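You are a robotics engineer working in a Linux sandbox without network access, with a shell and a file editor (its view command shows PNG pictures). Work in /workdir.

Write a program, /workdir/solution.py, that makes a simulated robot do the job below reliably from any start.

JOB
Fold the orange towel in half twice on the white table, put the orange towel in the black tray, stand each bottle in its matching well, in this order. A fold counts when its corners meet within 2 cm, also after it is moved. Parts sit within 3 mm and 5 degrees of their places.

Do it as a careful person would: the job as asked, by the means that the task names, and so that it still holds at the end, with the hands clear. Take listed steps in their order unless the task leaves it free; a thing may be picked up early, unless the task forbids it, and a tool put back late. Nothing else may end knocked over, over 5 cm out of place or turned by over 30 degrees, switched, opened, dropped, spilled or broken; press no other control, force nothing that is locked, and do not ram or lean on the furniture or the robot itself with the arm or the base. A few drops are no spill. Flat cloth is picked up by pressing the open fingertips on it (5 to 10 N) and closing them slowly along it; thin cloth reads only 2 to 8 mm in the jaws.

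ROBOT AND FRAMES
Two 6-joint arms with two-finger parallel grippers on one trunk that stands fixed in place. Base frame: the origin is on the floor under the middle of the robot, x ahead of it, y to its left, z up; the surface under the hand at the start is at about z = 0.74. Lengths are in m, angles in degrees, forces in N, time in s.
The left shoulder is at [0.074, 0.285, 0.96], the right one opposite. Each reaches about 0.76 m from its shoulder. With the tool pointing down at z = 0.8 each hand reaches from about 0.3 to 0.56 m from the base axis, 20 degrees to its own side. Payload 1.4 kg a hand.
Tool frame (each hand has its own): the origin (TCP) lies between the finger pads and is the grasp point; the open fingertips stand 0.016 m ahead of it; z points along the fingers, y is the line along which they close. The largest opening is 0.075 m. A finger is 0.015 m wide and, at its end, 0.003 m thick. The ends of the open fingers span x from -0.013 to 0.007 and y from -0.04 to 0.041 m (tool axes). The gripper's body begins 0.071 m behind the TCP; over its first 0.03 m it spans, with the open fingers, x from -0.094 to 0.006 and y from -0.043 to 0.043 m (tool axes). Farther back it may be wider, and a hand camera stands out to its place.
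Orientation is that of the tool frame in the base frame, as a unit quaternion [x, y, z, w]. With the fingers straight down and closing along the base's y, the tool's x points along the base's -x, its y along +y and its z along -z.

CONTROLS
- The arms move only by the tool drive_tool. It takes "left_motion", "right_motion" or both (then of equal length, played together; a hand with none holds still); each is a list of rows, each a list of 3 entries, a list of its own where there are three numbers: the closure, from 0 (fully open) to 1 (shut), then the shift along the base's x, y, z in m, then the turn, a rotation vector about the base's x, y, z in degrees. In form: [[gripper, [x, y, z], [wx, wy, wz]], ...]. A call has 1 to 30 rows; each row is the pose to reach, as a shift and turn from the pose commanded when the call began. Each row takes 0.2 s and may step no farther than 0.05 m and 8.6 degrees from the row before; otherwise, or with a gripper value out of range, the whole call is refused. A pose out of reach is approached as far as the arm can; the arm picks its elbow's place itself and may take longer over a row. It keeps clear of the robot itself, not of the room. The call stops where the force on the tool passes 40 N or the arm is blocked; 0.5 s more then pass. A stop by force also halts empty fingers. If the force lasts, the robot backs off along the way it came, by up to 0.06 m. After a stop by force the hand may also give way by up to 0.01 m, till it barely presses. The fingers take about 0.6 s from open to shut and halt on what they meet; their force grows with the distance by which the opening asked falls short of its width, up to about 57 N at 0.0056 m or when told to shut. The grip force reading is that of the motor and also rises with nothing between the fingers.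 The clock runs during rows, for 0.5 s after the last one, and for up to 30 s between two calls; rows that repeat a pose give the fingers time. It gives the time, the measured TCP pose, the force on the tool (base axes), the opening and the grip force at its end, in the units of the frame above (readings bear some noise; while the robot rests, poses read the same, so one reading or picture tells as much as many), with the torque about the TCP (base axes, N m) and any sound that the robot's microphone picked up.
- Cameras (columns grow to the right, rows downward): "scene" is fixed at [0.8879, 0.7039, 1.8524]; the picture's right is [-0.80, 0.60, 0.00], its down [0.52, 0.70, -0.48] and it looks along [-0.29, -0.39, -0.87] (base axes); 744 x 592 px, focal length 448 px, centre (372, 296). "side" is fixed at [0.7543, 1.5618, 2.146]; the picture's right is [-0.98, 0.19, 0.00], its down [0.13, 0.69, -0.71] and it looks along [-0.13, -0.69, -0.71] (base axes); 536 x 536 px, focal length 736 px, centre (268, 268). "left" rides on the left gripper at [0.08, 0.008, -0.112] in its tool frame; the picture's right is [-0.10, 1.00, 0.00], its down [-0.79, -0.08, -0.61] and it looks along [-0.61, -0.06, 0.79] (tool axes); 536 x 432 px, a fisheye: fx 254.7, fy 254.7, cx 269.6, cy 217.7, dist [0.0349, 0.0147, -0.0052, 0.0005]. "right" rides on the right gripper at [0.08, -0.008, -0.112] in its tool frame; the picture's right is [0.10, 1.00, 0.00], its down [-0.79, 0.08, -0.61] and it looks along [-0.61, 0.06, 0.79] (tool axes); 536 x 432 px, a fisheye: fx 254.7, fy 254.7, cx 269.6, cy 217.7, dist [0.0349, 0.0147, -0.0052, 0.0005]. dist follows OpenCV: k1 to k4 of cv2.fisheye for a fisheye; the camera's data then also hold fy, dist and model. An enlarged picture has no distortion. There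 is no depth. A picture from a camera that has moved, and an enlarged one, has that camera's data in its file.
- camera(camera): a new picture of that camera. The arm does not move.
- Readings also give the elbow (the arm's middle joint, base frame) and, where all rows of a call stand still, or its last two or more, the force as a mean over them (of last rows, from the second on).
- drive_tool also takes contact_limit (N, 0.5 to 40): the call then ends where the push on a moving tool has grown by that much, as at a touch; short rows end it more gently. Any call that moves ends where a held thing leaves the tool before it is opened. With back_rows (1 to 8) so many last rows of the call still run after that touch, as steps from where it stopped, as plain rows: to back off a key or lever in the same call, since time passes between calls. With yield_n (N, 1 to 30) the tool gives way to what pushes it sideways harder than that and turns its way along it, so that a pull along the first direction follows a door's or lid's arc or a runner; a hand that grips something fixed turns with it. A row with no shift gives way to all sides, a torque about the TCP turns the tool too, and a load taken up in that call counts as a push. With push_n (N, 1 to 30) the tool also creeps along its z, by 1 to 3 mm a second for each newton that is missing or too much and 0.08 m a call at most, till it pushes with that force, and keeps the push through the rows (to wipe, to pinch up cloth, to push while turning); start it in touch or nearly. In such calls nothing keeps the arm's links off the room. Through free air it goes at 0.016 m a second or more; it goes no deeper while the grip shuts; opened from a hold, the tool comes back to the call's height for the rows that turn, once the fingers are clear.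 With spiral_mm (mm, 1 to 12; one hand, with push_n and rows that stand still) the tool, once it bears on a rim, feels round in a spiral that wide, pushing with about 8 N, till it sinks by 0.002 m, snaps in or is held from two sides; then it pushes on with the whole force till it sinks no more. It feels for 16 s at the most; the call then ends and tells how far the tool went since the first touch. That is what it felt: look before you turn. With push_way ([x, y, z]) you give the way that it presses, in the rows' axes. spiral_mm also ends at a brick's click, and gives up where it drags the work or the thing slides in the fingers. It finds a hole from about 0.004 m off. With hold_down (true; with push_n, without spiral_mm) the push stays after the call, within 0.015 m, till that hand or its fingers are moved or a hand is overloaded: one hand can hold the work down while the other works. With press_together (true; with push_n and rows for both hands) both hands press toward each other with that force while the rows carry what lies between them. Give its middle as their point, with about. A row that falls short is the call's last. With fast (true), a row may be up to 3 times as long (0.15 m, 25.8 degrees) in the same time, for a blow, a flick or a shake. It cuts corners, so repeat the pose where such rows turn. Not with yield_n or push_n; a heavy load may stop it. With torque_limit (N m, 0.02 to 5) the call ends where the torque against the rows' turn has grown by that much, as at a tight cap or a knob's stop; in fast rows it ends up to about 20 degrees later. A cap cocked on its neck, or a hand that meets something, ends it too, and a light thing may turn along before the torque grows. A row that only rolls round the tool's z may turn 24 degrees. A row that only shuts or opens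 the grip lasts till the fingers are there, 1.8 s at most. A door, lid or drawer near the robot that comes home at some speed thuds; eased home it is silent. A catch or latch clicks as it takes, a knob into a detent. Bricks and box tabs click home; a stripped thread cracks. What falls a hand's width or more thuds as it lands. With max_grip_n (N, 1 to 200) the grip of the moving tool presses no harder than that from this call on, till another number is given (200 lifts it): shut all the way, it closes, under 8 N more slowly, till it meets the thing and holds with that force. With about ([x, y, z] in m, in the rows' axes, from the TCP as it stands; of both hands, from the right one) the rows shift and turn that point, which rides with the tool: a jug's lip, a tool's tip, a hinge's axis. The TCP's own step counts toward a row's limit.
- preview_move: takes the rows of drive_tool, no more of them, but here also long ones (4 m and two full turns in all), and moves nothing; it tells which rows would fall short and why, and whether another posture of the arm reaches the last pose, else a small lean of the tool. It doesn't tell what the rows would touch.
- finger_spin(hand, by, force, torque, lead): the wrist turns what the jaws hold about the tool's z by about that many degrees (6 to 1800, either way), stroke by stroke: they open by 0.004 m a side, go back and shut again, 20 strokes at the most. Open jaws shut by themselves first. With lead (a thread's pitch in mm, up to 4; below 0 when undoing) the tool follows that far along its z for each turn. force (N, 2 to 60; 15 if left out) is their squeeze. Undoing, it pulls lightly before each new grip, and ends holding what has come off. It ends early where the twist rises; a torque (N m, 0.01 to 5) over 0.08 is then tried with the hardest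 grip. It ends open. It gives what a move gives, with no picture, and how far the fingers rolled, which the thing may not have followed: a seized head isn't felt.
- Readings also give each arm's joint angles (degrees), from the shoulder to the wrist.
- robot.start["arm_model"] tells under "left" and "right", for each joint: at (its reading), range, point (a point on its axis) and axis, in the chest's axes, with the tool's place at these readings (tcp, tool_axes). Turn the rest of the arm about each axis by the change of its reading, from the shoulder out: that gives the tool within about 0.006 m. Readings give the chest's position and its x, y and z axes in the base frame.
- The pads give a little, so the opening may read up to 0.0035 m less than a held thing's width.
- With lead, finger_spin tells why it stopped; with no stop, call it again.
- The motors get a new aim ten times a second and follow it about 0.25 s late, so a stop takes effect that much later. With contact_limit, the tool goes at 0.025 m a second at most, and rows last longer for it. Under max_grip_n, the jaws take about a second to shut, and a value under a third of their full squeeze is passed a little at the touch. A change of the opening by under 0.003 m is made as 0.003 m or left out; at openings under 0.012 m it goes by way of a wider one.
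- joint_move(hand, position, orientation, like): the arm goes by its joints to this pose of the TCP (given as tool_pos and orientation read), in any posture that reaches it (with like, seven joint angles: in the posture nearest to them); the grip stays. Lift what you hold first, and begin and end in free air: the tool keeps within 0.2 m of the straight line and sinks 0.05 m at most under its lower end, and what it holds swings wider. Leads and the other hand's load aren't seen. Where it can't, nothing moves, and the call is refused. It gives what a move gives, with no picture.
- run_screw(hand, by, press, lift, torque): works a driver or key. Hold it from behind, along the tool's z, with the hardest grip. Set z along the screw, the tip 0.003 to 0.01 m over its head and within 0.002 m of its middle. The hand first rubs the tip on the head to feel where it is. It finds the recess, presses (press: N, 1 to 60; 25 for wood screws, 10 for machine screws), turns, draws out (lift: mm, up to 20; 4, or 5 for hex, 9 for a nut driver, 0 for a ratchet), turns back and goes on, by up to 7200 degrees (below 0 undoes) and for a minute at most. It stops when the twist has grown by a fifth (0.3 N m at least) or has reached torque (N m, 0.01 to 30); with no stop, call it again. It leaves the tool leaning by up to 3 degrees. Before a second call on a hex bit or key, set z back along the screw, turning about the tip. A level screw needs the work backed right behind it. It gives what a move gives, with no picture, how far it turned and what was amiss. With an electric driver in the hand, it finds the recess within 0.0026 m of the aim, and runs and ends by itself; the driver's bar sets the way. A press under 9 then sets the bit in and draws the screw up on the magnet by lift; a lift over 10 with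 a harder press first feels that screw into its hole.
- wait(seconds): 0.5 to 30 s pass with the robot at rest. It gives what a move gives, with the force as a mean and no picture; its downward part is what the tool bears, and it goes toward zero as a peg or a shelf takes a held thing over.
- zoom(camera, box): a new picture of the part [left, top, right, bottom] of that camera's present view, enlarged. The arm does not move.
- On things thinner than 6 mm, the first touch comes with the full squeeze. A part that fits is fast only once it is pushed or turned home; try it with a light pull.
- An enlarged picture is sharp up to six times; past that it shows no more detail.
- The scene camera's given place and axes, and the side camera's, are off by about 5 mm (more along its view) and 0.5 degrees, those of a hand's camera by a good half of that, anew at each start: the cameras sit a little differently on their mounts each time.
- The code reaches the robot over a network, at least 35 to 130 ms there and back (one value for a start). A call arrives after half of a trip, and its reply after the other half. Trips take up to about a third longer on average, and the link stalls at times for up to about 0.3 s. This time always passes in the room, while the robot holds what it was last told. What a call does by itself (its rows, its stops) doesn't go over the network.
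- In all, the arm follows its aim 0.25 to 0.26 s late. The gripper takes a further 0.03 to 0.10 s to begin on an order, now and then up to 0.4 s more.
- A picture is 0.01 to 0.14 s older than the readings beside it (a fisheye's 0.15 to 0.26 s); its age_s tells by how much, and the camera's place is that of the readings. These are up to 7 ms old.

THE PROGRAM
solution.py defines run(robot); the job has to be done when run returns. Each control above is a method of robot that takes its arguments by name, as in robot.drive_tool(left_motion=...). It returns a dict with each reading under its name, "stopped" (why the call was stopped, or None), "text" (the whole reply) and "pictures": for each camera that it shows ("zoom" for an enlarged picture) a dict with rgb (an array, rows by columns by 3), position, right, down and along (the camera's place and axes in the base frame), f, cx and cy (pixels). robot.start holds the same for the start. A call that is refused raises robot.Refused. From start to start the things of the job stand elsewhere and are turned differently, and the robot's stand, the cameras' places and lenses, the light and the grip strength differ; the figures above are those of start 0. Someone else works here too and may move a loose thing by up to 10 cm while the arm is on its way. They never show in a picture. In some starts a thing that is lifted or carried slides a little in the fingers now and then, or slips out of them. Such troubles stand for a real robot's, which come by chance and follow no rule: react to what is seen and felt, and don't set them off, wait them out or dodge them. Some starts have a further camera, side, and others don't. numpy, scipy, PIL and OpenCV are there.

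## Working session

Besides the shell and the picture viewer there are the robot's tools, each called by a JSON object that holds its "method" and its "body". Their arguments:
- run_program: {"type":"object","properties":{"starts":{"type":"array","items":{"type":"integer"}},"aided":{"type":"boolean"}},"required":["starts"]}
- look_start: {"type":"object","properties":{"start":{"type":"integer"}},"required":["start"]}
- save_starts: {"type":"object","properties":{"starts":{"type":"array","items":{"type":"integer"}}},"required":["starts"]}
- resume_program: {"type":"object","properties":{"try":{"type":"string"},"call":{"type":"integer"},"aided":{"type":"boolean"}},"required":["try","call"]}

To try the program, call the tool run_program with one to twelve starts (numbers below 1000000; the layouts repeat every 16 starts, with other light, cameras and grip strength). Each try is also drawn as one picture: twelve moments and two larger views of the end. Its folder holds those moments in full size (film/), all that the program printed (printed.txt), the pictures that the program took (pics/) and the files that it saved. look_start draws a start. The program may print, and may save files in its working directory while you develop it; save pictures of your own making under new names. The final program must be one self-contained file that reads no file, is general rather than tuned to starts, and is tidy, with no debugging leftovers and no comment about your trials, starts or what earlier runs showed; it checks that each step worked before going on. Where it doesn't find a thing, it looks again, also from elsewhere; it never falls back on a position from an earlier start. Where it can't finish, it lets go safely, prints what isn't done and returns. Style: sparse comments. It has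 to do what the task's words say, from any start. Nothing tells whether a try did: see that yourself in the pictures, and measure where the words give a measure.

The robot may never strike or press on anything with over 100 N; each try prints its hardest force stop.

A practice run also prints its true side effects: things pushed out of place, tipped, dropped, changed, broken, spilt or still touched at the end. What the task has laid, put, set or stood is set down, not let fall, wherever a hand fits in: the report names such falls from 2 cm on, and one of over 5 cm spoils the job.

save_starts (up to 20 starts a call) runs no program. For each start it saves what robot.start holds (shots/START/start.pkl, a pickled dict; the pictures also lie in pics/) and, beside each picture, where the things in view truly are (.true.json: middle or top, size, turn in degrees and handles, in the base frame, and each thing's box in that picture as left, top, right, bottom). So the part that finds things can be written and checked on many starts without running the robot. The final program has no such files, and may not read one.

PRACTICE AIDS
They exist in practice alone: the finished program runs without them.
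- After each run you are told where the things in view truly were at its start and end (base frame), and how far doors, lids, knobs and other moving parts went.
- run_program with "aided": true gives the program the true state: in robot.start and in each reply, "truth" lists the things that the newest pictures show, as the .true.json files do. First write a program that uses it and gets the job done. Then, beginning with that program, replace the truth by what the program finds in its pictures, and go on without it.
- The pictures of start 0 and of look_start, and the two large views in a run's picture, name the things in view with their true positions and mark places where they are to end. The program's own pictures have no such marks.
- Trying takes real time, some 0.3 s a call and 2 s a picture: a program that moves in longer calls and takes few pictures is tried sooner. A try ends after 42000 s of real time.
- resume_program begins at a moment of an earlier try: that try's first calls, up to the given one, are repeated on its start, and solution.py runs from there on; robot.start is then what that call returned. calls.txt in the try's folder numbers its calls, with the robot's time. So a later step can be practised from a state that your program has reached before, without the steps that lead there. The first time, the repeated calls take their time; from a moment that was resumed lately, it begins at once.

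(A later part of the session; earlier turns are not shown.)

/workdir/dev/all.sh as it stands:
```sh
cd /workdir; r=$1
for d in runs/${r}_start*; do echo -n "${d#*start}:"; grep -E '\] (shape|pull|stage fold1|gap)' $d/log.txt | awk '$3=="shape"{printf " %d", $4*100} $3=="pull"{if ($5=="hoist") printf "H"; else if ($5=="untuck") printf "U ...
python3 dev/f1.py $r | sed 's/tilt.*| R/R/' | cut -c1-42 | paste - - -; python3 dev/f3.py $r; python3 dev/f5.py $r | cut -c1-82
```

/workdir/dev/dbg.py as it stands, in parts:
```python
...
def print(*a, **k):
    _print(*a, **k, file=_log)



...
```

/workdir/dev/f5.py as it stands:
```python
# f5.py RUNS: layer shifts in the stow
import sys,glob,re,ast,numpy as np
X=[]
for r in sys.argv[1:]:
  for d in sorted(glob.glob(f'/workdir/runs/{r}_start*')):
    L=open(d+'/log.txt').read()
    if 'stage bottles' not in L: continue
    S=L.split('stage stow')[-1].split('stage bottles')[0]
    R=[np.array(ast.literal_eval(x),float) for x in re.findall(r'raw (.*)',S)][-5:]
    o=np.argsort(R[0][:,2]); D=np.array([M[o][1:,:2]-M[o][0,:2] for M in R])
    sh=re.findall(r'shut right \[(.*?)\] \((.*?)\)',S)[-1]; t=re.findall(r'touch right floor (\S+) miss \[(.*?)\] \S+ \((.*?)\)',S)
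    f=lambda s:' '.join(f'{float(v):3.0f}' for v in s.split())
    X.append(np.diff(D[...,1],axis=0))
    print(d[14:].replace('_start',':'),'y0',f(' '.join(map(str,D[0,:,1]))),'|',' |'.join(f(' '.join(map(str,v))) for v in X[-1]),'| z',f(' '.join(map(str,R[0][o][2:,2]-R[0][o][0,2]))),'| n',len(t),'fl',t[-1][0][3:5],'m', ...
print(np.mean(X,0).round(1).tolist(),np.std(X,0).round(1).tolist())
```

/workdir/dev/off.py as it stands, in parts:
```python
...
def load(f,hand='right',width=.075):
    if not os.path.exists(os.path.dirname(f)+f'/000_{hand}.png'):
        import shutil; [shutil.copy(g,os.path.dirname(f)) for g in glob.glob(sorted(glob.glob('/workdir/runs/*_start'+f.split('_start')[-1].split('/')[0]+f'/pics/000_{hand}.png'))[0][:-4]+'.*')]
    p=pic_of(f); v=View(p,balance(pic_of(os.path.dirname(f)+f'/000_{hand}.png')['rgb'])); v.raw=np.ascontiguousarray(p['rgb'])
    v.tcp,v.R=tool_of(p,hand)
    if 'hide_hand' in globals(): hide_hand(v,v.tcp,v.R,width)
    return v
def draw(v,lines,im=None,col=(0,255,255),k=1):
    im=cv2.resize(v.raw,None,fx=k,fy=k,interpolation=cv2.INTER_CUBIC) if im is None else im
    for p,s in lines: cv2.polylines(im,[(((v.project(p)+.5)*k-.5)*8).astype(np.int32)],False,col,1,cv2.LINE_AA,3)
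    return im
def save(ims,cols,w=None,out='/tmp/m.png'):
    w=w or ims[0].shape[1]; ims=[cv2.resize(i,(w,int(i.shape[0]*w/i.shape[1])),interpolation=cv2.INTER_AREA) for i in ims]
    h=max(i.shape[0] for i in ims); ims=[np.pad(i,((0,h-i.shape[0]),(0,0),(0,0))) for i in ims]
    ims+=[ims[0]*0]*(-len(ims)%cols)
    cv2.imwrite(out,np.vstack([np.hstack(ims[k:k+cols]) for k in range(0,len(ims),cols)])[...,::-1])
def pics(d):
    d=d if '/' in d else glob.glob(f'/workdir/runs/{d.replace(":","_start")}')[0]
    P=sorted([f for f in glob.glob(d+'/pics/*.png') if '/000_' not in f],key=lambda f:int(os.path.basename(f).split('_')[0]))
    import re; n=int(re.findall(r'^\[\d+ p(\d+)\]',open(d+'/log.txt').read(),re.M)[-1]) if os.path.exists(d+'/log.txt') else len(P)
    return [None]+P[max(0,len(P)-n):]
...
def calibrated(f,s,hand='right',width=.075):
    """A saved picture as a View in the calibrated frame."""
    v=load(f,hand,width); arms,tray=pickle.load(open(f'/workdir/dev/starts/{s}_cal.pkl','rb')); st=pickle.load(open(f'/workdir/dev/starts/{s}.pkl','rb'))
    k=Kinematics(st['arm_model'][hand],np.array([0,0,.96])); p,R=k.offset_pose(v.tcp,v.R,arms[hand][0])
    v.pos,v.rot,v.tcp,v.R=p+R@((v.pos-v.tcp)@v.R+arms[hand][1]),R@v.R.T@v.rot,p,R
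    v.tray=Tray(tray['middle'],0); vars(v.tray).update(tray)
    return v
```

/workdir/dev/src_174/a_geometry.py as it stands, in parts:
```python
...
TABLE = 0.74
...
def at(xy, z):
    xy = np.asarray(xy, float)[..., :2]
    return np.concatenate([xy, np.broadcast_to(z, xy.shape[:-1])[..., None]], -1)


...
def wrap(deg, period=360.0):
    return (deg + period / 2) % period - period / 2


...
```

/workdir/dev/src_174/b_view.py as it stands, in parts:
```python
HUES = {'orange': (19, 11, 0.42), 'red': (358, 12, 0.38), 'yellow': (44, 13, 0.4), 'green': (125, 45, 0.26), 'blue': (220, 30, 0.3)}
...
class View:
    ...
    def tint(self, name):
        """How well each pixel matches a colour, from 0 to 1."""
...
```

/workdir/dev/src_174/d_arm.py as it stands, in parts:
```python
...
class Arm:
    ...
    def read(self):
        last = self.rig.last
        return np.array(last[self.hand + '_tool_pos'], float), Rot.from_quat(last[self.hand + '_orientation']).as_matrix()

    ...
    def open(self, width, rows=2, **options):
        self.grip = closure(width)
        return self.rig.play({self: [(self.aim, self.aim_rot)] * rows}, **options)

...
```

```bash
cd /workdir; sed -i 's/|LOWCAM//' dev/all.sh; grep -h "call right.*LOWCAM" runs/182_start*/log.txt | cut -c1-90 | head -20; grep -E "traymoved|setback" runs/182_start*/log.txt | cut -c10-110; for s in 364 376 373; do echo == $s; sed -n '/stage fold1/,/stage stow/p' runs/182_start$s/log.txt | grep -vE "raw|LOWCAM|hover|shape" | cut -c1-170; done
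```

```text
start354/log.txt:[235 p46] setback the fingers did not catch the towel
start362/log.txt:[46 p14] setback the towel is not where it was
start362/log.txt:[59 p17] setback the towel is not where it was
start362/log.txt:[159 p34] setback the fingers did not catch the towel
start364/log.txt:[188 p46] setback the hand did not get down to the table
start364/log.txt:[199 p48] setback the hand did not get down to the table
start373/log.txt:[267 p51] setback the fingers did not catch the towel
start373/log.txt:[562 p116] setback the fold came out crooked
start378/log.txt:[46 p14] setback the towel is not where it was
start378/log.txt:[59 p17] setback the towel is not where it was
== 364
[102 p23] stage fold1 True
[111 p25] touch right floor 0.7488 miss [1.0262 0.8578] False (-1.9000 -2.4000 6.7000)
[113 p25] shut right [ 8.3 11.   4.4] (0.0000 -1.1000 6.7000)
[114 p25] held right 0.0044
[122 p27] touch left floor 0.7375 miss [-0.8  2.6] False (-0.8000 0.3000 3.4000)
[124 p27] shut left [ 7.5 -0.4  1.9] (-3.3000 -1.8000 6.6000)
[125 p27] held left 0.0044
[125 p27] insets (0.0272 0.0225) 0.3515 94.6589 (19.9393 -0.8891)
[126 p28] snap (698 102 750) (-315 0 20) (679 459 747) (-301 -22 26)
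[128 p28] widths (0.0044 0.0044)
[129 p29] snap (510 123 750) (-194 20 192) (528 476 747) (-172 1 201)
[132 p30] lower right [0.4939 0.1445] (([0.5126 0.1462] 0.7051))
[134 p31] lower left [0.4939 0.5015] (([0.4949 0.5017] 1.0000))
[134 p31] edge 0.3560 92.8534
[138 p32] lower right [-0.7  7.7] [ 2.1 -0.5 -2.5]
[140 p33] lower left [6.9 4.9] [-0.3 -1.  -2.4]
[141 p33] tips (([-44.9   7.7  15.1] 0.0044 0 20) ([-48.4 -34.3  13.5] 0.0044 -16 -1))
[142 p34] snap (518 125 748) (-55 -10 9) (525 478 747) (-47 -17 20)
[145 p35] snap (508 123 746) (0 -9 11) (525 477 747) (3 -18 11)
[151 p36] gap [1.5 0. ] ((517 125 746) (2 -9 6) (524 477 747) (5 -17 9))
[154 p37] gap [ 0. 13.] ((517 125 746) (2 -9 6) (524 477 747) (5 -17 9))
[154 p37] stage fold_along
[157 p38] oblong (0.1947 0.3771) 0.9137 90.9990
[158 p39] snap (517 125 746) (2 -9 6) (524 477 747) (5 -17 9)
[160 p39] press [ 3.1 -0.1  1.5] (-1.7000 -0.2000 4.6000)
[168 p41] oblong (0.1811 0.3651) 0.9380 87.7349
[169 p42] snap (376 304 747) (18 6 7) (718 283 746) (10 1 7)
[169 p42] stage take2
[178 p44] touch right floor 0.7500 miss [ 1.3 -2.5] False (-3.9000 -4.1000 8.7000)
[179 p44] shut right [ 6.6 14.9 10.1] (-0.4000 1.5000 3.9000)
[180 p44] held right 0.0041
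[181 p44] call left astray [ 2.7 -0.2 50.9] 0.3000 left hand out of reach, approached as far as the arm can: row 5 (row 5: the arm would meet the other arm; short by 0.01
[182 p44] call left astray [ 3.2  0.2 93.5] 0.3000 left hand out of reach, approached as far as the arm can: row 1 (row 1: the arm would meet the other arm; short by 0.02
[185 p45] call left astray [ 15.7  -7.4 108.9] 0.1000 left hand out of reach, approached as far as the arm can: row 1 (row 1: the arm would meet the other arm; short by 0
[186 p45] call left astray [ 15.7  -7.5 148.9] 0.1000 left hand out of reach, approached as far as the arm can: row 1 (row 1: the arm would meet the other arm; short by 0
[188 p46] setback the hand did not get down to the table
[191 p46] call left astray [ 0.9  0.1 27.5] 0.3000 left hand out of reach, approached as far as the arm can: row 1 (row 1: the arm would meet the other arm; short by 0.00
[192 p46] call left astray [-2.7 -0.2 46.9] 2.3000 left hand out of reach, approached as far as the arm can: row 1 (row 1: the arm would meet the other arm; short by 0.02
[193 p46] call left astray [-3.1  0.1 89.3] 2.3000 left hand out of reach, approached as far as the arm can: row 1 (row 1: the arm would meet the other arm; short by 0.02
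[196 p47] call left astray [ 10.8  -7.5 105.9] 2.1000 left hand out of reach, approached as far as the arm can: row 1 (row 1: the arm would meet the other arm; short by 0
[197 p47] call left astray [ 10.7  -7.5 145.9] 2.1000 left hand out of reach, approached as far as the arm can: row 1 (row 1: the arm would meet the other arm; short by 0
[199 p48] setback the hand did not get down to the table
[202 p48] call left astray [ 0.7 -0.6 25.2] 0.2000 left hand out of reach, approached as far as the arm can: row 1 (row 1: the arm would meet the other arm; short by 0.00
[203 p48] call left astray [ 0.2  1.  45.4] 1.9000 left hand out of reach, approached as far as the arm can: row 1 (row 1: the arm would meet the other arm; short by 0.02
[204 p48] call left astray [ 0.1  0.9 84.2] 2.0000 left hand out of reach, approached as far as the arm can: row 1 (row 1: the arm would meet the other arm; short by 0.02
[207 p49] call left  [ 1.4598 -0.4257  0.8637] 0.2000 the right forearm leant on something, up to 7 N
[210 p50] touch left floor 0.7411 miss [-9.   1.6] False (-2.9000 1.7000 12.3000)
[215 p51] touch left floor 0.7401 miss [-0.8 -4.4] False (-2.9000 1.5000 9.6000)
[220 p52] touch left floor 0.7404 miss [-1.3109  0.0271] False (-2.3000 0.7000 8.7000)
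[221 p52] call left  [ 9.1 -1.4  9.4] 2.3000 stopped in row 8 (left hand): the held thing left the tool; the commanded pose is now the measured one
[222 p52] shut left [ 9.6 -3.3  5.8] (-2.8000 0.2000 6.1000)
[223 p52] held left 0.0044
[223 p52] insets (0.0256 0.0294) 0.1559 87.5858 (27.5546 28.1195)
[224 p53] snap (378 278 762) (0 -5 22) (703 290 746) (9 2 6)
[226 p53] widths (0.0041 0.0044)
[227 p54] snap (514 265 746) (9 1 6) (319 290 925) (3 -6 23)
[230 p55] lower right [0.4739 0.1565] ()
[232 p56] lower left [0.4739 0.3111] (([0.5035 0.2842] 0.5847))
[232 p56] edge 0.1396 94.6547
[236 p57] lower right [3.  8.5] [ 6.8  6.8 11.5]
[238 p58] lower left [ 5.7 11.4] [ 0.8 -2.   0.2]
[239 p58] tips (([-8.1 21.3 32.9] 0.0041 8 28) ([-38.1 -19.9  20.5] 0.0044 -16 28))
[240 p59] snap ALL 47 (514 270 748) ((8 2 6) (-39 1 16) (-25 -4 36))
[245 p60] snap ALL 36 (513 271 744) ((9 2 6) (-4 8 11) (-27 2 18))
[250 p61] gap [28.  0.] (ALL 30 (516 277 744) ((10 2 5) (-6 12 9) (-20 3 17)))
[256 p62] touch left floor 0.7455 miss [-2.7 -1.1] True (-3.1000 0.3000 8.2000)
[257 p62] shut left [ 4.6 -0.2  0.8] (-1.3000 0.7000 8.0000)
[258 p62] held left 0.0041
[260 p63] snap ALL 33 (516 279 744) ((9 3 6) (-9 14 8) (5 -16 20))
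[266 p64] gap [12.  0.] (ALL 24 (516 279 743) ((-11 16 6) (9 4 6) (3 -3 16)))
[266 p64] stage stow
== 376
[153 p32] stage fold1 True
[162 p34] touch right floor 0.7475 miss [-1.2 -2.4] True (-0.8000 -3.0000 6.3000)
[164 p34] shut right [11.3 16.5  5. ] (0.9000 -0.3000 5.8000)
[165 p34] held right 0.0048
[173 p36] touch left floor 0.7426 miss [-1.1  5.4] False (-0.9000 -0.8000 5.3000)
[178 p37] touch left floor 0.7428 miss [-1.9  0.7] False (-0.1000 -0.3000 5.4000)
[180 p37] shut left [9.4 0.4 2.2] (0.2000 -0.5000 8.8000)
[181 p37] held left 0.0102
[181 p37] insets (0.0297 0.0222) 0.3347 95.2165 (28.5007 -0.5990)
[182 p38] snap (693 154 743) (-306 -12 28) (663 510 750) (-306 -29 12)
[184 p38] widths (0.0045 0.0102)
[185 p39] snap (443 176 743) (-179 -2 203) (437 526 750) (-166 -2 187)
[188 p40] lower right [0.4361 0.1784] (([0.4421 0.1806] 1.0000))
[190 p41] lower left [0.4361 0.5354] (([0.4322 0.5277] 1.0000))
[190 p41] edge 0.3472 91.6373
[194 p42] lower right None [ 1.9 -9.4 -2.8]
[196 p43] lower left [-2.3  3.5] [ 0.5 10.5 -2.2]
[197 p43] tips (([-54.3  16.9  20. ] 0.0045 -10 29) ([-60.  -33.7  16.1] 0.0048 -24 -1))
[198 p44] snap (446 176 743) (-57 -22 23) (439 526 749) (-62 -16 9)
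[201 p45] snap (447 176 743) (-7 -16 5) (452 528 750) (10 -19 1)
[207 p46] gap [3.5 0. ] ((456 179 743) (-7 -16 4) (457 527 750) (18 -25 7))
[210 p47] gap [ 0. 18.] ((456 179 743) (-7 -16 4) (457 527 750) (18 -25 7))
[210 p47] stage fold_along
[216 p49] oblong (0.1893 0.3749) 0.9129 84.5881
[217 p50] snap (456 179 743) (-7 -16 4) (457 527 750) (18 -25 7)
[219 p50] press [ 0.2 -1.9  7.2] (-0.7000 1.9000 10.5000)
[228 p52] oblong (0.1898 0.3785) 0.8811 92.5910
[229 p53] snap (361 340 750) (22 20 7) (702 378 743) (17 -6 4)
[229 p53] stage take2
[238 p55] touch right floor 0.7491 miss [ 1.4 -4.8] False (-3.4000 -4.3000 7.0000)
[243 p56] touch right floor 0.7494 miss [-0.4721  0.8134] False (-2.5000 -2.4000 4.5000)
[244 p56] shut right [ 6.3 10.4  7.8] (-0.1000 1.1000 2.2000)
[245 p56] held right 0.0042
[253 p58] touch left floor 0.7436 miss [ 1.5 -3.2] False (-2.6000 -0.2000 9.5000)
[258 p59] touch left floor 0.7439 miss [-0.7519 -1.0779] True (-1.8000 0.1000 6.2000)
[259 p59] shut left [10.7 -1.5  5.7] (-1.1000 -1.1000 5.4000)
[260 p59] held left 0.0058
[260 p59] insets (0.0230 0.0290) 0.1523 92.8222 (28.2783 29.0731)
[261 p60] snap (381 316 774) (-12 22 17) (683 384 743) (16 -4 5)
[263 p60] widths (0.0038 0.0058)
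[264 p61] snap (429 345 748) (-177 -18 187) (412 349 743) (-171 0 209)
[267 p62] lower right [0.4161 0.1916] (([0.4491 0.1791] 0.4770))
[269 p63] lower left [0.4161 0.3437] (([0.4221 0.3427] 0.0041) ([0.3962 0.3538] 0.0000))
[269 p63] edge 0.1658 99.3755
[273 p64] lower right [ 1.8 -4.6] [ 5.6 -4.4 -2.2]
[275 p65] lower left [-0.6 10.4] [-5.1  4.7 -0.7]
[276 p65] tips (([-21.   34.9  33.1] 0.0038 0 28) ([-38.8 -28.6  21.1] 0.0058 -23 29))
[277 p66] snap ALL 42 (414 351 743) ((15 -3 6) (-26 -13 26) (-24 11 45))
[282 p67] snap ALL 26 (417 349 743) ((16 -4 6) (2 18 6) (-2 -7 19))
[287 p68] gap [14.  18.5] (ALL 27 (417 349 743) ((17 -4 6) (2 18 6) (2 -6 18)))
[293 p69] touch left floor 0.7524 miss [-2.2 -0.2] True (-3.4000 -1.5000 12.1000)
[294 p69] call left  [ 5.1  0.3 24.5] 0.7000 stopped in row 2 (left hand): the held thing left the tool; the commanded pose is now the measured one
[295 p69] call left  [ 5.8  0.3 23.1] 0.5000 stopped in row 6 (left hand): the held thing left the tool; the commanded pose is now the measured one
[296 p69] shut left [ 5.8 -0.5  0.3] (-1.7000 -0.7000 14.1000)
[297 p69] held left 0.0035
[299 p70] snap ALL 32 (418 350 743) ((16 -3 6) (3 19 6) (5 -13 15))
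[305 p71] gap [4. 0.] (ALL 30 (418 350 743) ((16 -3 6) (2 19 6) (7 -11 18)))
[305 p71] stage stow
== 373
[406 p74] stage fold1 True
[415 p76] touch right floor 0.7456 miss [-1.8 -5.5] False (-3.6000 -4.7000 6.1000)
[420 p77] touch right floor 0.7459 miss [2.  1.3] False (-0.5000 -0.9000 4.2000)
[422 p77] shut right [5.3 6.9 3.1] (-1.0000 -3.2000 4.2000)
[423 p77] held right 0.0051
[431 p79] touch left floor 0.7383 miss [ 1.  -3.3] False (-3.1000 -0.2000 4.7000)
[436 p80] touch left floor 0.7384 miss [-3.   1.6] False (-1.4000 0.2000 6.0000)
[441 p81] touch left floor 0.7385 miss [-2.4  2.2] False (-0.9000 0.2000 5.3000)
[446 p82] touch left floor 0.7385 miss [1.8 0.9] False (0.1000 -1.1000 5.6000)
[448 p82] shut left [ 7.7 -1.4  2. ] (-1.4000 1.3000 6.5000)
[449 p82] held left 0.0044
[449 p82] insets (0.0258 0.0221) 0.3450 81.4317 (19.4959 -1.1510)
[450 p83] snap (639 27 745) (-287 94 36) (704 374 743) (-298 70 28)
[452 p83] widths (0.0051 0.0044)
[453 p84] snap (419 15 746) (-176 32 214) (438 363 743) (-176 14 208)
[456 p85] lower right [0.42   0.0345] (([0.4234 0.0281] 1.0000))
[458 p86] lower left [0.42   0.3915] (([0.4199 0.3731] 1.0000))
[458 p86] edge 0.3450 90.5725
[462 p87] lower right [ 1.7 -4.5] [-1.6 -5.  -2.3]
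[464 p88] lower left [-1.3  3.4] [ 1.5  0.1 -2. ]
[465 p88] tips (([-48.9   8.8  13.4] 0.0051 -24 19) ([-52.  -32.6  17. ] 0.0044 -30 -1))
[466 p89] snap (429 12 746) (-51 -2 26) (427 369 743) (-42 -16 22)
[469 p90] snap (431 10 743) (-12 -15 7) (426 368 743) (10 -20 14)
[475 p91] gap [6. 0.] ((432 11 743) (-10 -16 6) (425 367 743) (10 -19 13))
[478 p92] gap [ 0.  15.5] ((432 11 743) (-10 -16 6) (425 367 743) (10 -19 13))
[478 p92] stage fold_along
[484 p94] oblong (0.1846 0.3760) 0.9296 88.7898
[485 p95] snap (432 11 743) (-10 -16 6) (425 367 743) (10 -19 13)
[487 p95] press [ 1.2 -0.6  4.7] (-2.5000 -0.3000 6.9000)
[496 p97] oblong (0.1831 0.3717) 0.9223 91.4882
[497 p98] snap (370 205 743) (19 9 13) (712 214 743) (17 -9 5)
[497 p98] stage take2
[506 p100] touch right floor 0.7435 miss [-0.7  3.9] False (-3.2000 -3.1000 9.5000)
[511 p101] touch right floor 0.7439 miss [-1.6  0.1] False (-1.1000 -2.8000 7.3000)
[512 p101] shut right [10.1 10.7  8. ] (-1.6000 -1.1000 3.3000)
[513 p101] held right 0.0041
[521 p103] touch left floor 0.7404 miss [-0.5 -3.2] False (-2.6000 1.8000 10.3000)
[526 p104] touch left floor 0.7407 miss [ 0.2722 -0.0782] False (-2.3000 1.3000 8.4000)
[527 p104] shut left [11.1 -6.   8.4] (-0.7000 -0.6000 3.9000)
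[528 p104] held left 0.0061
[528 p104] insets (0.0232 0.0312) 0.1495 91.6782 (27.7628 28.5721)
[529 p105] snap (381 189 768) (-2 2 28) (692 223 743) (16 -8 5)
[531 p105] widths (0.0037 0.0061)
[532 p106] snap (414 175 743) (16 -9 5) (246 184 935) (2 3 28)
[535 p107] lower right [0.41   0.0493] ()
[537 p108] lower left [0.41   0.1982] (([0.4202 0.1748] 0.0000) ([0.3954 0.192 ] 0.0000))
[537 p108] edge 0.1620 93.2124
[541 p109] lower right [-2.5 -1.8] [-0.7 -4.7 -3. ]
[543 p110] lower left [-0.9 13.6] [-5.   7.4 -2.2]
[544 p110] tips (([-11.9  37.5  31.2] 0.0034 -20 28) ([-37.5 -29.2  22.1] 0.0061 -25 29))
[545 p111] snap ALL 44 (416 180 743) ((16 -8 8) (-28 -7 24) (-12 -2 44))
[550 p112] snap ALL 24 (417 179 743) ((17 -9 4) (14 3 10) (-4 -13 31))
[555 p113] gap [15. 13.] (ALL 20 (419 179 743) ((16 -8 4) (14 3 9) (1 -12 26)))
[555 p113] stage stow
```

```bash
cd /workdir; cat > dev/f20.py <<'E'
# predictors of the final spread
import sys,glob,re,ast,numpy as np
num=lambda s:[float(x) for x in re.findall(r'-?\d+\.?\d*',s)]
rows=[]
for r in sys.argv[1:]:
  for d in sorted(glob.glob(f'/workdir/runs/{r}_start*')):
    try: L=open(d+'/log.txt').read()
    except OSError: continue
    if 'stage stow' not in L or 'stage fold1' not in L: continue
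    A=L.split('stage stow')[0]
    try:
      F1=A.split('stage fold1')[-1].split('stage fold_along')[0]; F2=A.split('stage take2')[-1]
      g=[num(x) for x in re.findall(r'\] gap (.*)',F1)][-2:]
      if len(g[1])<14: continue
      w1=num(re.findall(r'widths (.*)',F1)[-1]) if 'widths' in F1 else num(' '.join(re.findall(r'held \w+ (\S+)',F1)[-2:]))
      w2=[float(x) for x in re.findall(r'\] (0\.\d+) -?\d+ -?\d+\)',re.findall(r'tips (.*)',F2)[-1])]
      ob=num(re.findall(r'oblong (.*)',A.split('stage take2')[0])[-1])
      span=num(re.findall(r'insets (.*)',F2)[-1])[2]; e=num(re.findall(r'\] edge (.*)',F2)[-1])
      g2=[num(x) for x in re.findall(r'\] gap (.*)',F2)]
      end=re.findall(r'snap ALL (\d+)',L.split('stage settle')[-1]) if 'stage settle' in L else []
      rows.append((int(end[-1]) if end else 99,d[14:].replace('_start',':'),g,w1,w2,ob,span,e,g2))
    except Exception as ex: print(d,ex)
f=lambda v:' '.join(f'{float(x):3.0f}' for x in v)
print('end tab run | R al lat | L al lat | gR gL l | w1 | w2 | obl full | span edge hd | g2 | a b c')
for end,n,g,w1,w2,ob,span,e,g2 in sorted(rows):
    print(f'{end:2d} {g2[-1][2]:2.0f}',n,'|',f(g[1][5:7]),'|',f(g[1][11:13]),'|',f([g[0][0],*g[1][:2]]),'|',f(1000*np.array(w1)),'|',' '.join(f'{1000*x:4.1f}' for x in w2[1:]),'|',f([1000*ob[0],1000*ob[1],100*ob[2]]),'|',f([1000*span,1000*e[0],e[1]]),'|',f(g2[0][:2]),len(g2),'|',f(np.array(g2[0][6:]).reshape(3,3)[:,:2].ravel()))
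E
python3 dev/f20.py 168 169 170 171 172 173 175 176 177 179 182
```

```text
end tab run | R al lat | L al lat | gR gL l | w1 | w2 | obl full | span edge hd | g2 | a b c
 7  6 172:259 |   1  -1 |   3 -15 |   0   0   9 |   5  10 |  5.7 | 179 362  95 | 165 179  98 |   0   1 1 |   4   0   6   1   3  -2
 8 10 172:253 |  -2  -9 |   4 -14 |   0   0  10 |   4   4 |  6.0 | 182 360  92 | 165 171  90 |   7   2 1 |  10  -1   7   1   1  -4
10 13 179:335 |   2  -9 |   6 -13 |   2   0  10 |   4   4 | 13.5 | 183 378  92 | 160 159  91 |  20   0 2 |   8   4  13   1  -6  -4
10 15 179:336 |  -1  -8 |   9 -16 |   1   0  15 |   6   4 |  7.9 | 184 368  94 | 151 175  95 |  11  10 1 |   9   1   4   3  -3  -8
11  9 182:382 |  -2  -7 |   5 -18 |   2   0  14 |   5   4 |  5.9 | 182 372  93 | 166 168  95 |   8   0 1 |   9   2   8   4   3  -1
12 21 172:240 |   0 -17 |  12 -17 |   0   0  14 |   4  12 |  5.9 | 186 369  93 | 154 175  94 |  13   8 2 |  16   0  20   2   9  -9
12 13 172:246 |   6  -2 |   1  -7 |   1   0   8 |   5   5 |  7.4 | 179 370  93 | 175 165  94 |  14   0 2 |   0   8   4   9 -11   9
12 17 173:270 |   1  -3 |   0  -6 |   1   1   4 |   5   5 |  7.8 | 182 367  94 | 173 161  93 |  15   0 1 |   3   3  14  10   1  12
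12 12 179:338 |  -6 -13 |  -3 -18 |   2   5  14 |   5   4 |  5.9 | 180 379  95 | 173 167  91 |   6   0 1 |  12  -2  11   3   5   6
12 15 179:347 |  -4 -13 |   8 -19 |   1   0  17 |   5   6 |  6.5 | 182 375  92 | 153 166  96 |  12   2 1 |  15  -1  12  -2   5  -7
12 13 182:366 |  -1 -11 |  -8 -16 |   2   8  16 |   4   4 |  5.0 | 179 378  94 | 172 174  91 |  12   0 1 |   7   3   9   2  -4   4
13 13 179:345 |  -2  -9 |  12 -14 |   4   0  12 |   4   5 |  6.1 | 186 362  93 | 152 169  94 |   8  10 1 |  10  -1   7   1   2 -11
13 12 182:363 |   3  -5 |   5  -6 |   1   0   6 |   5  12 | 10.6 | 181 365  94 | 160 175  94 |  11   4 1 |   4   4  11   5   4  -3
13 17 182:378 |  -2  -8 |   3 -15 |   0   0  12 |   4   4 |  6.1 | 178 376  95 | 169 170  94 |  12   0 1 |   9   1  16  -5   5  -2
13 12 182:379 |   0 -10 |  -5 -11 |   2   6  12 |   5   4 |  6.2 | 176 370  95 | 166 165  89 |  12   0 1 |   7   2   9   3  -2   7
14 10 172:245 |  -2 -10 |   1 -13 |   2   1  12 |  11   4 |  6.3 | 178 370  94 | 166 170  90 |   6   2 1 |  10   1  10  -2   4  -6
14 12 173:265 |   9  -3 |   7 -12 |   2   0   8 |   5   5 | 12.0 | 185 371  92 | 157 154  94 |  12   4 1 |   3  12   3   9  -5   3
14 10 177:323 |   1  -9 |   3 -17 |   3   0  12 |   5   5 |  6.4 | 182 365  94 | 167 172  92 |   4   0 1 |   9   4   6   8   2   6
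14 15 177:326 |   0  -9 |   5 -15 |   2   0  14 |   5   4 |  6.2 | 181 370  93 | 162 166  94 |  10   0 1 |  11   2  15  -2   8  -3
14 15 177:327 |   0  -9 |   1 -13 |   2   0  13 |   4   4 |  6.3 | 179 370  95 | 163 171  94 |   8   5 1 |  10   2  14  -4   6  -9
14 16 177:328 |   0  -6 |   3 -13 |   2   0  12 |   6 |  6.6 | 181 373  93 | 169 160  92 |   2   0 1 |   6   4  16  -1   4   2
14 14 182:354 |  -2 -14 |  -1 -17 |   2   2  12 |   5   5 |  6.0 | 178 382  95 | 158 153  92 |   9   0 1 |  14  -1  12   5   7   6
15 16 173:267 |   9  -3 |   6  -9 |   2   0  10 |   5  12 |  6.8 | 184 378  92 | 158 155 101 |  12   6 1 |   4  10   2   7  -8   0
15 19 177:331 |  -2 -10 |   9 -12 |   0   0  14 |   4   6 |  6.2 | 181 368  94 | 149 166  93 |  12   8 1 |  11  -1  18  -7  10 -11
15 13 179:340 |  -1  -7 |  10 -16 |   1   0  14 |   5   6 |  6.2 | 183 364  94 | 158 170  95 |   6   8 1 |   9   0   7  -1   1 -10
16 22 172:242 |   0  -9 |  13 -15 |   0   0  10 |   5  11 |  6.5 | 187 373  92 | 157 172  94 |  18  12 3 |   8   3  14   8  -1  -5
16 13 173:261 |  -2  -8 | -10 -10 |   0  10   8 |   5   4 |  6.5 | 180 372  94 | 173 172  92 |  10   0 1 |   3   1   8  -4  -4   1
16 14 179:332 |   2  -9 |  -5 -14 |   2   3  10 |   5   5 |  6.3 | 177 373  95 | 166 170  91 |  16   0 1 |   7   3  12  -2  -1   2
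16 14 182:360 |   1 -15 |   5 -16 |   2   0  13 |   5   5 |  6.2 | 182 378  93 | 158 158  95 |  12   0 1 |  13   5  12   6   6   5
17 15 173:260 |  -7  -6 |   7 -16 |   6   0  11 |   5  13 |  6.1 | 185 367  92 | 165 171  94 |  14   6 1 |   7  -5  11  -3  -2 -10
17 17 173:266 |   1  -6 | -12  -6 |   2  11   6 |   5   4 |  6.2 | 179 367  95 | 179 177  94 |  12   0 1 |   5   2  11 -11  -3  -2
17 17 177:320 |  -5  -5 |  -2  -8 |   0   2   6 |   5  11 |  6.1 | 181 365  95 | 168 175 100 |  10   3 1 |   7  -5  16  -5   7  -6
17 20 177:330 |  -8 -11 |   7 -15 |  12   0  14 |   4   4 |  6.3 | 181 370  93 | 151 168  97 |  12   9 1 |  10  -4  17 -11   9 -13
18 13 173:262 |   3  -9 |   4 -17 |   0   0  14 |   4   4 |  5.9 | 183 365  92 | 168 166  92 |  11   1 1 |   9   3   4   7  -4   3
18 12 173:263 |  -4  -7 | -10 -14 |   0   9  12 |   4   4 |  6.1 | 182 370  95 | 172 170  94 |   8   0 1 |   9  -4  10  -6   1   1
18 20 173:264 |   0 -17 |  24 -27 |   0   0  20 |  12  11 |  6.3 | 188 376  91 | 168 180  99 |   0  22 2 | -19  -3  -3   9   2 -18
18 18 177:329 |  -7 -14 |  14 -20 |   6   0  18 |   5   6 |  6.7 | 186 368  92 | 158 166  91 |   1  14 1 |  15  -6  12   2  12 -14
19 16 173:271 |  -8  -5 |   2 -14 |  10   0  10 |   4   5 |  7.0 | 180 367  95 | 171 179  96 |  18   0 1 |   2  -6  11   3  -5   5
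19 23 177:324 |   4  -3 |  13 -14 |   0   0   8 |   5  14 |  7.0 | 190 361  90 | 162 171  95 |   0  20 2 |   3   5  21   6  16 -20
19 16 182:362 |   5  -9 |   0 -13 |   2   0   8 |   4   4 |  5.8 | 179 371  95 | 176 169  91 |   8   0 1 |   7   8  14   7   6  14
20 18 173:268 |   8   5 |   3  -1 |   0   0   0 |   5   5 |  7.7 | 184 372  91 | 162 171 100 |  19   0 1 |  -5   9   6  12 -12  10
20 13 177:325 |   3  -8 |   5 -14 |   2   0  11 |   5 |  6.1 | 180 365  94 | 169 174  91 |   8   4 1 |   9   4   7   1   0  -5
22 27 172:255 |  -6  -5 |  -1 -10 |   0   0   6 |   4   6 |  6.2 | 184 367  91 | 178 186  97 |  14   0 2 |   4  -5   6  -2  -6   5
23  9 172:243 |  -1  -7 |   0 -13 |   2   0   9 |   4   5 |  6.5 | 182 364  93 | 172 166  89 |  13   0 2 |   7   1   8   1  -6   1
23 24 182:364 |   2  -9 |   5 -17 |   2   0  13 |   4   4 |  4.4 | 181 365  94 | 156 140  95 |  28   0 2 |  10   2  -6  12 -20   3
24 27 172:254 |   1  -3 |   0  -5 |   0   0   2 |   4   4 | 10.5 | 180 363  94 | 176 173  96 |  16   0 5 |   2   3   7   3  -8   8
24 12 182:380 |   4  -1 |  -1 -13 |   2   1   9 |   4   4 |  5.9 | 182 369  93 | 174 167  94 |  16   0 1 |   2   4   0   2 -10   6
25 25 179:344 |   4  15 |   1 -23 |   0   0  18 |   6   4 |  5.9 | 181 372  92 | 154 160 101 |  12   0 1 |  15  -3   5  10  -3  14
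26 26 179:334 |   0 -12 |  13 -18 |   2   0  18 |   5   5 |  4.3 | 184 377  91 | 155 140  90 |  22   0 2 |  -2  23  10   3 -13   1
28 20 179:333 |  -5 -11 |   4 -23 |   3   0  19 |   5   4 |  6.0 | 183 368  93 | 161 172  99 |  12   8 1 |  15  -5   1   9   3  -1
29 13 172:248 |   1 -11 |  10 -16 |   0   1  12 |   6  12 |  5.9 | 185 369  92 | 152 154  96 |  10   6 1 |  13   0   9   7   3  -2
33 30 182:376 |  -7 -16 |  18 -25 |   4   0  18 |   4  10 |  5.8 | 190 378  88 | 152 166  99 |  14  18 2 |  17  -4   2  18   2  -6
37 17 172:251 |  -5  -6 |   8 -14 |   0   0  10 |   5   5 |  5.0 | 182 370  92 | 152 156 103 |  18  10 3 |   6  -3  18  -1   1 -15
99 16 177:322 |   2  -9 |   1 -17 |   1   0  12 |   6   5 |  6.0 | 182 378  93 | 174 164  92 |   7   0 1 |   9   5  14   7   7  14
99  9 179:341 |  -1  -8 |   4 -18 |   2   0  15 |   5   4 |  6.3 | 178 370  95 | 171 168  91 |   7   2 1 |   9   0   2   2   2  -4
99 20 182:373 | -10 -16 |  10 -19 |   6   0  16 |   5   4 |  6.1 | 183 372  92 | 150 162  93 |  15  13 1 |  16  -8  14   3   1 -12
```

```bash
cd /workdir; grep -lE "meet the other arm" runs/1[5-8]?_start*/log.txt; echo; grep -E "leant" runs/1[5-8]?_start*/log.txt | cut -c1-150 | head; grep -vE "raw|LOWCAM" runs/182_start373/log.txt | sed -n '/stage stow/,$p' | cut -c1-150 | head -8; cat > /tmp/v.py <<'E'
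exec(open('/workdir/dev/off.py').read())
ims=[]
for a,ns in (('182:364',(45,53)),('182:373',(112,116)),('182:376',(50,70))):
    P=pics(a)
    for i in ns:
        ims.append(np.ascontiguousarray(cv2.resize(cv2.imread(P[i])[...,::-1],(480,384),interpolation=cv2.INTER_AREA)))
save(ims,2)
E
python3 /tmp/v.py
```

```text
runs/157_start198/log.txt
runs/173_start264/log.txt
runs/177_start330/log.txt
runs/177_start331/log.txt
runs/182_start364/log.txt

runs/182_start364/log.txt:[207 p49] call left  [ 1.4598 -0.4257  0.8637] 0.2000 the right forearm leant on something, up to 7 N
[555 p113] stage stow
[561 p115] shape 0.2756 0.0000 (((420 167) (433 182) (435 171) (419 179)) 0.2800)
[561 p115] oblong (0.1867 0.2186) 0.8605 92.2002
[562 p116] snap ALL 20 (419 179 743) ((16 -8 4) (14 3 9) (1 -12 26))
[562 p116] setback the fold came out crooked
[570 p116] stage fold_across
[576 p118] shape 0.2757 0.0000 (((420 167) (433 182) (435 171) (419 179)) 0.2800)
[576 p118] pull 0.0000 L [0.3956 0.1917] 0.0000 [0.59   0.5545]
```

View /tmp/m.png

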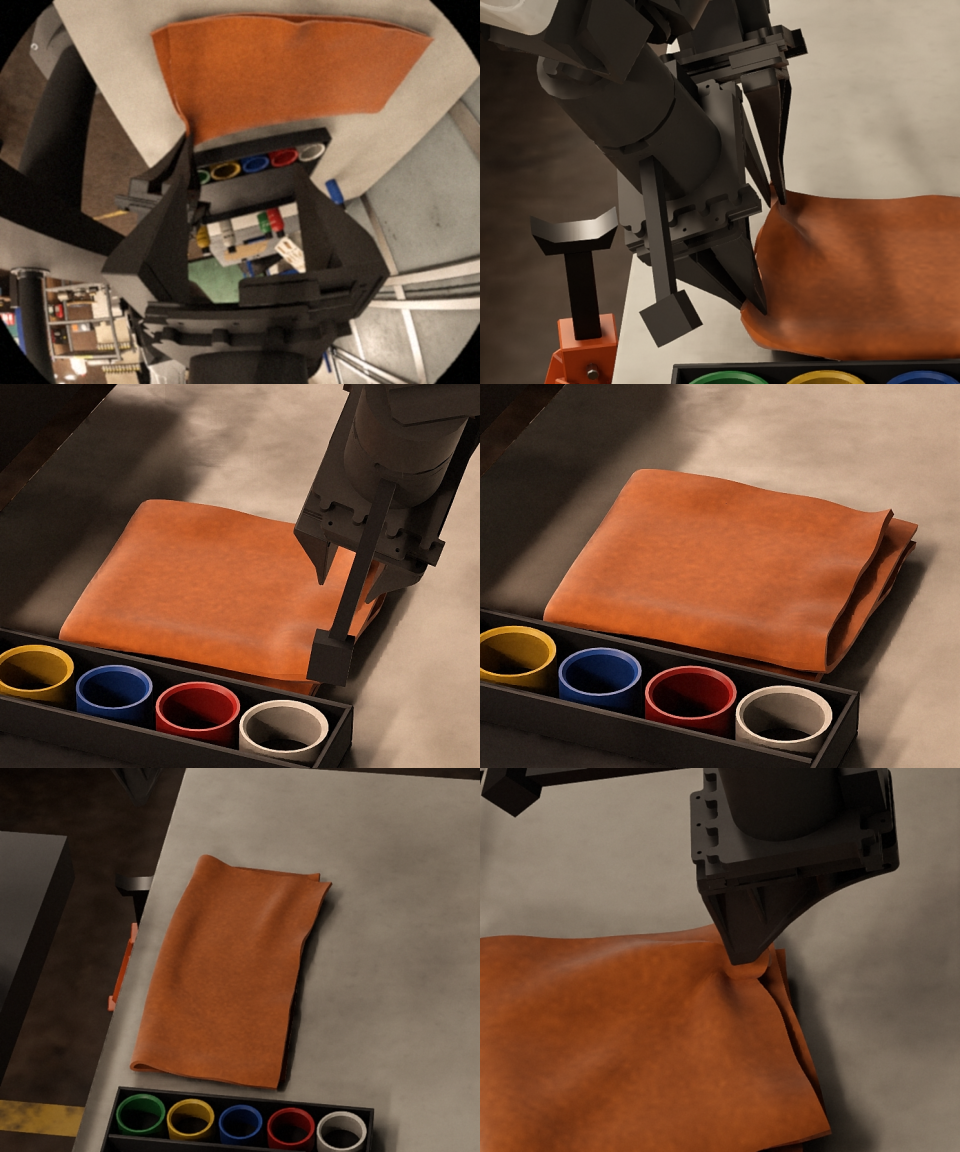

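```bash
cd /workdir; cat > /tmp/v.py <<'E'
exec(open('/workdir/dev/off.py').read())
P=pics('182:373'); v=calibrated(P[115],373,'left')
m=[x for x in pickle.load(open('/workdir/runs/182_start373/marks.pkl','rb')) if x[0]==115 and x[1]=='shape'][0]
im=draw(v,[(at(m[2][0],TABLE+0.005),1)],k=2)
t=(np.repeat(v.tint('orange')[...,None],3,2)*255).clip(0,255).astype(np.uint8)
save([im[:700,200:900],cv2.resize(t,None,fx=2,fy=2)[:700,200:900]],2,500)
E
python3 /tmp/v.py; grep -n "def hide_wells" -A12 src/c_things.py; grep -n "def tint" -A22 src/b_view.py; grep -n "def hide" -A12 src/b_view.py | head -50; grep -E "meet the other arm" runs/17?_start*/log.txt | cut -c1-200
```

```text
120:    def hide_wells(self, view):
121-        """Marks what the side with the wells may cover."""
122-        for x in np.arange(-TRAY_HALF[0], TRAY_HALF[0] - 0.01, 0.02):
123-            view.hide(np.array([self.place(x + dx, y) for dx in (0, 0.02) for y in (WELL_ROW, TRAY_HALF[1])]), 0.01)
124-        return view
125-
126-    def gap(self, points):
127-        """Level distance of points from the tray, below zero within it."""
128-        return (np.abs((at(points, 0) - self.middle) @ self.rot[:, :2]) - TRAY_HALF).max(-1)
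129-
130-
131-class Bottle:
132-    """A bottle: the middle of its foot and the way from there to its cap."""
64:    def tint(self, name):
65-        """How well each pixel matches a colour, from 0 to 1."""
66-        hue, colour, light = np.moveaxis(self.hsv, -1, 0)
67-        if name == 'black':
68-            return ramp(light, 0.42, 0.28) * ramp(colour * light, 0.16, 0.1)
69-        if name == 'white':
70-            return ramp(light, 0.3, 0.45) * ramp(colour, 0.36, 0.24)
71-        middle, span, vivid = HUES[name]
72-        if name == 'orange':
73-            vivid = vivid - 0.12 * ramp(light, 0.8, 1.05)
74-        return ramp(np.abs(wrap(hue - middle)), span + 2, span - 2) * ramp(colour, vivid - 0.08, vivid + 0.08) * ramp(light, 0.08, 0.16)
75-
76-    def match(self, parts, places, least=0.7):
77-        """Score of a pattern at each place; a part is (weight, image, points as seen from the place)."""
78-        score = 0.0
79-        for weight, image, points in parts:
80-            u = self.project(places[..., None, :] + points)
81-            seen = self.pick(self.clear, u)
82-            score = score + weight * (self.pick(image, u) * seen).sum(-1) / np.maximum(seen.sum(-1), least * seen.shape[-1])
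83-        return score
84-
85-    def fit(self, outline, spread):
86-        """Parameters that lay a model's lines on the picture's edges, and the share that found an edge.
38:    def hide(self, points, rim=0.02):
39-        """Marks the hull of these points as covered."""
40-        hull = cv2.convexHull(self.project(points).round().astype(np.int32))
41-        cv2.fillConvexPoly(self.clear, hull, 0)
42-        cv2.polylines(self.clear, [hull], True, 0, max(1, int(2 * rim * self.f)))
43-
44-    def anew(self, bare=False):
45-        """The same picture with a mask of its own; a bare one has nothing marked as covered."""
46-        view = copy.copy(self)
47-        view.clear = (self.field if bare else self.clear).copy()
48-        return view
49-
50-    def uncovered(self, lines):
runs/173_start264/log.txt:[241 p55] call left astray [ 0.6  1.9 66.3] 0.3000 left hand out of reach, approached as far as the arm can: row 4 (row 4: the arm would meet the other arm; short by 0.007 m 
runs/173_start264/log.txt:[242 p55] call left astray [  0.6   0.3 108. ] 0.2000 left hand out of reach, approached as far as the arm can: row 1 (row 1: the arm would meet the other arm; short by 0.026
runs/173_start264/log.txt:[245 p56] call left astray [  7.4 -21.8 121. ] 0.2000 left hand out of reach, approached as far as the arm can: row 1 (row 1: the arm would meet the other arm; short by 0.019
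runs/173_start264/log.txt:[246 p56] call left astray [  7.4 -21.8 161. ] 0.2000 left hand out of reach, approached as far as the arm can: row 1 (row 1: the arm would meet the other arm; short by 0.008
runs/177_start330/log.txt:[223 p53] call left astray [ 1.1 -0.6 55.9] 0.6000 left hand out of reach, approached as far as the arm can: row 5 (row 5: the arm would meet the other arm; short by 0.024 m 
runs/177_start330/log.txt:[224 p53] call left astray [ 1.  -0.5 98.5] 0.6000 left hand out of reach, approached as far as the arm can: row 1 (row 1: the arm would meet the other arm; short by 0.024 m 
runs/177_start330/log.txt:[227 p54] call left astray [ 16.4  -5.4 113.7] 0.6000 left hand out of reach, approached as far as the arm can: row 1 (row 1: the arm would meet the other arm; short by 0.019
runs/177_start330/log.txt:[228 p54] call left astray [ 15.2  -5.8 151.4] 0.4000 left hand out of reach, approached as far as the arm can: row 1 (row 1: the arm would meet the other arm; short by 0.006
runs/177_start331/log.txt:[211 p52] call left astray [ 1.5 -0.3 63. ] 0.8000 left hand out of reach, approached as far as the arm can: row 5 (row 5: the arm would meet the other arm; short by 0.031 m 
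runs/177_start331/log.txt:[212 p52] call left astray [  1.5  -0.2 105.4] 0.7000 left hand out of reach, approached as far as the arm can: row 1 (row 1: the arm would meet the other arm; short by 0.027
runs/177_start331/log.txt:[215 p53] call left astray [  9.   -6.1 119.2] 0.7000 left hand out of reach, approached as far as the arm can: row 1 (row 1: the arm would meet the other arm; short by 0.02 
runs/177_start331/log.txt:[216 p53] call left astray [  9.   -6.1 159.1] 0.7000 left hand out of reach, approached as far as the arm can: row 1 (row 1: the arm would meet the other arm; short by 0.008
runs/177_start331/log.txt:[221 p54] call left astray [-0.  -0.  39.5] 0.5000 left hand out of reach, approached as far as the arm can: row 1 (row 1: the arm would meet the other arm; short by 0.011 m 
runs/177_start331/log.txt:[222 p54] call left astray [-5.3  1.1 57.7] 2.0000 left hand out of reach, approached as far as the arm can: row 1 (row 1: the arm would meet the other arm; short by 0.03 m a
```

View /tmp/m.png

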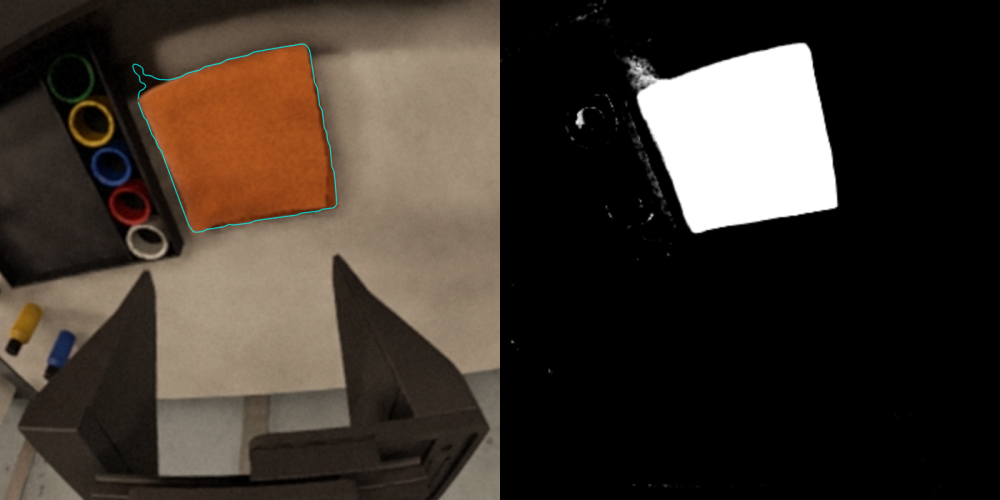

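```bash
cd /workdir; grep -n "HUES" src/*.py | head -2; cat > /tmp/v.py <<'E'
exec(open('/workdir/dev/off.py').read())
P=pics('182:373'); v=calibrated(P[115],373,'left')
print(v.hsv[44:56:3,192:204:3].reshape(-1,3).mean(0), v.hsv[90:110,240:260].reshape(-1,3).mean(0))
H=np.zeros((2,8,10))
for d in sorted(glob.glob('/workdir/runs/1[78][279]_start*')):
    try: M=[x for x in pickle.load(open(d+'/marks.pkl','rb')) if x[1]=='shape']
    except Exception: continue
    s=int(d.split('start')[1]); P=pics(d)
    for m in M[::4]:
        try: v=load(P[m[0]],'left')
        except Exception: continue
        t=((v.tint('orange')>0.5)&(v.clear>0)).astype(np.uint8)
        n,l,st,_=cv2.connectedComponentsWithStats(cv2.morphologyEx(t,cv2.MORPH_OPEN,np.ones((9,9),np.uint8)))
        if n<2: continue
        k=(l==1+st[1:,4].argmax()).astype(np.uint8); k=cv2.morphologyEx(k,cv2.MORPH_CLOSE,np.ones((15,15),np.uint8))
        ins=cv2.erode(k,np.ones((5,5),np.uint8))>0; out=(cv2.dilate(k,np.ones((41,41),np.uint8))>0)&(cv2.dilate(k,np.ones((9,9),np.uint8))==0)&(v.clear>0)&(np.abs(wrap(v.hsv[...,0]-HUES['orange'][0]))<HUES['orange'][1])
        for i,q in enumerate((ins,out)):
            H[i]+=np.histogram2d(v.hsv[...,2][q],v.hsv[...,1][q],[[.08,.12,.16,.2,.25,.3,.4,.6,2],np.linspace(.4,.9,11)+([0]*10+[1])])[0]
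print('sat from .40 by .05'); print(H.astype(int))
E
python3 /tmp/v.py
```

```text
src/b_view.py:1:HUES = {'orange': (19, 11, 0.42), 'red': (358, 12, 0.38), 'yellow': (44, 13, 0.4), 'green': (125, 45, 0.26), 'blue': (220, 30, 0.3)}
src/b_view.py:71:        middle, span, vivid = HUES[name]
[24.5978  0.4482  0.1551] [24.149   0.7719  1.1177]
sat from .40 by .05
[[[     0      0      0      0      0      2      3     11     26    524]
  [     0      0      0      0      0      2      8     15     56    991]
  [     0      0      0      1      1      5      8     32     60   1665]
  [     2      1      2      6      6     11     31     78    271   3184]
  [    10      4      9     17     26     58     90    267    600   4221]
  [    41     34     43    114    286    525   1168   2055   3202   8711]
  [   251    344    920   2373   4701   8386  11989  13234  14663  13955]
  [  1846   6555  23883  75343 211143 452555 691267 859864 110413   6243]]

 [[   163     93     54     58     43     13      9      4      5     14]
  [    53     40     41     18      5      5      2      2      3      7]
  [   103     72     19      1      1      2      3      0      2      3]
  [   402     41      3      4      3      4      1      0      1      5]
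  [    80     17      8      5      2      2      0      0      2      2]
  [    10      3      0      4      2      5      3      4      1      9]
  [     5      4      5      1      0      4      6      4      1      3]
  [    25     30     26     23     25      3      7      6      1      1]]]
```

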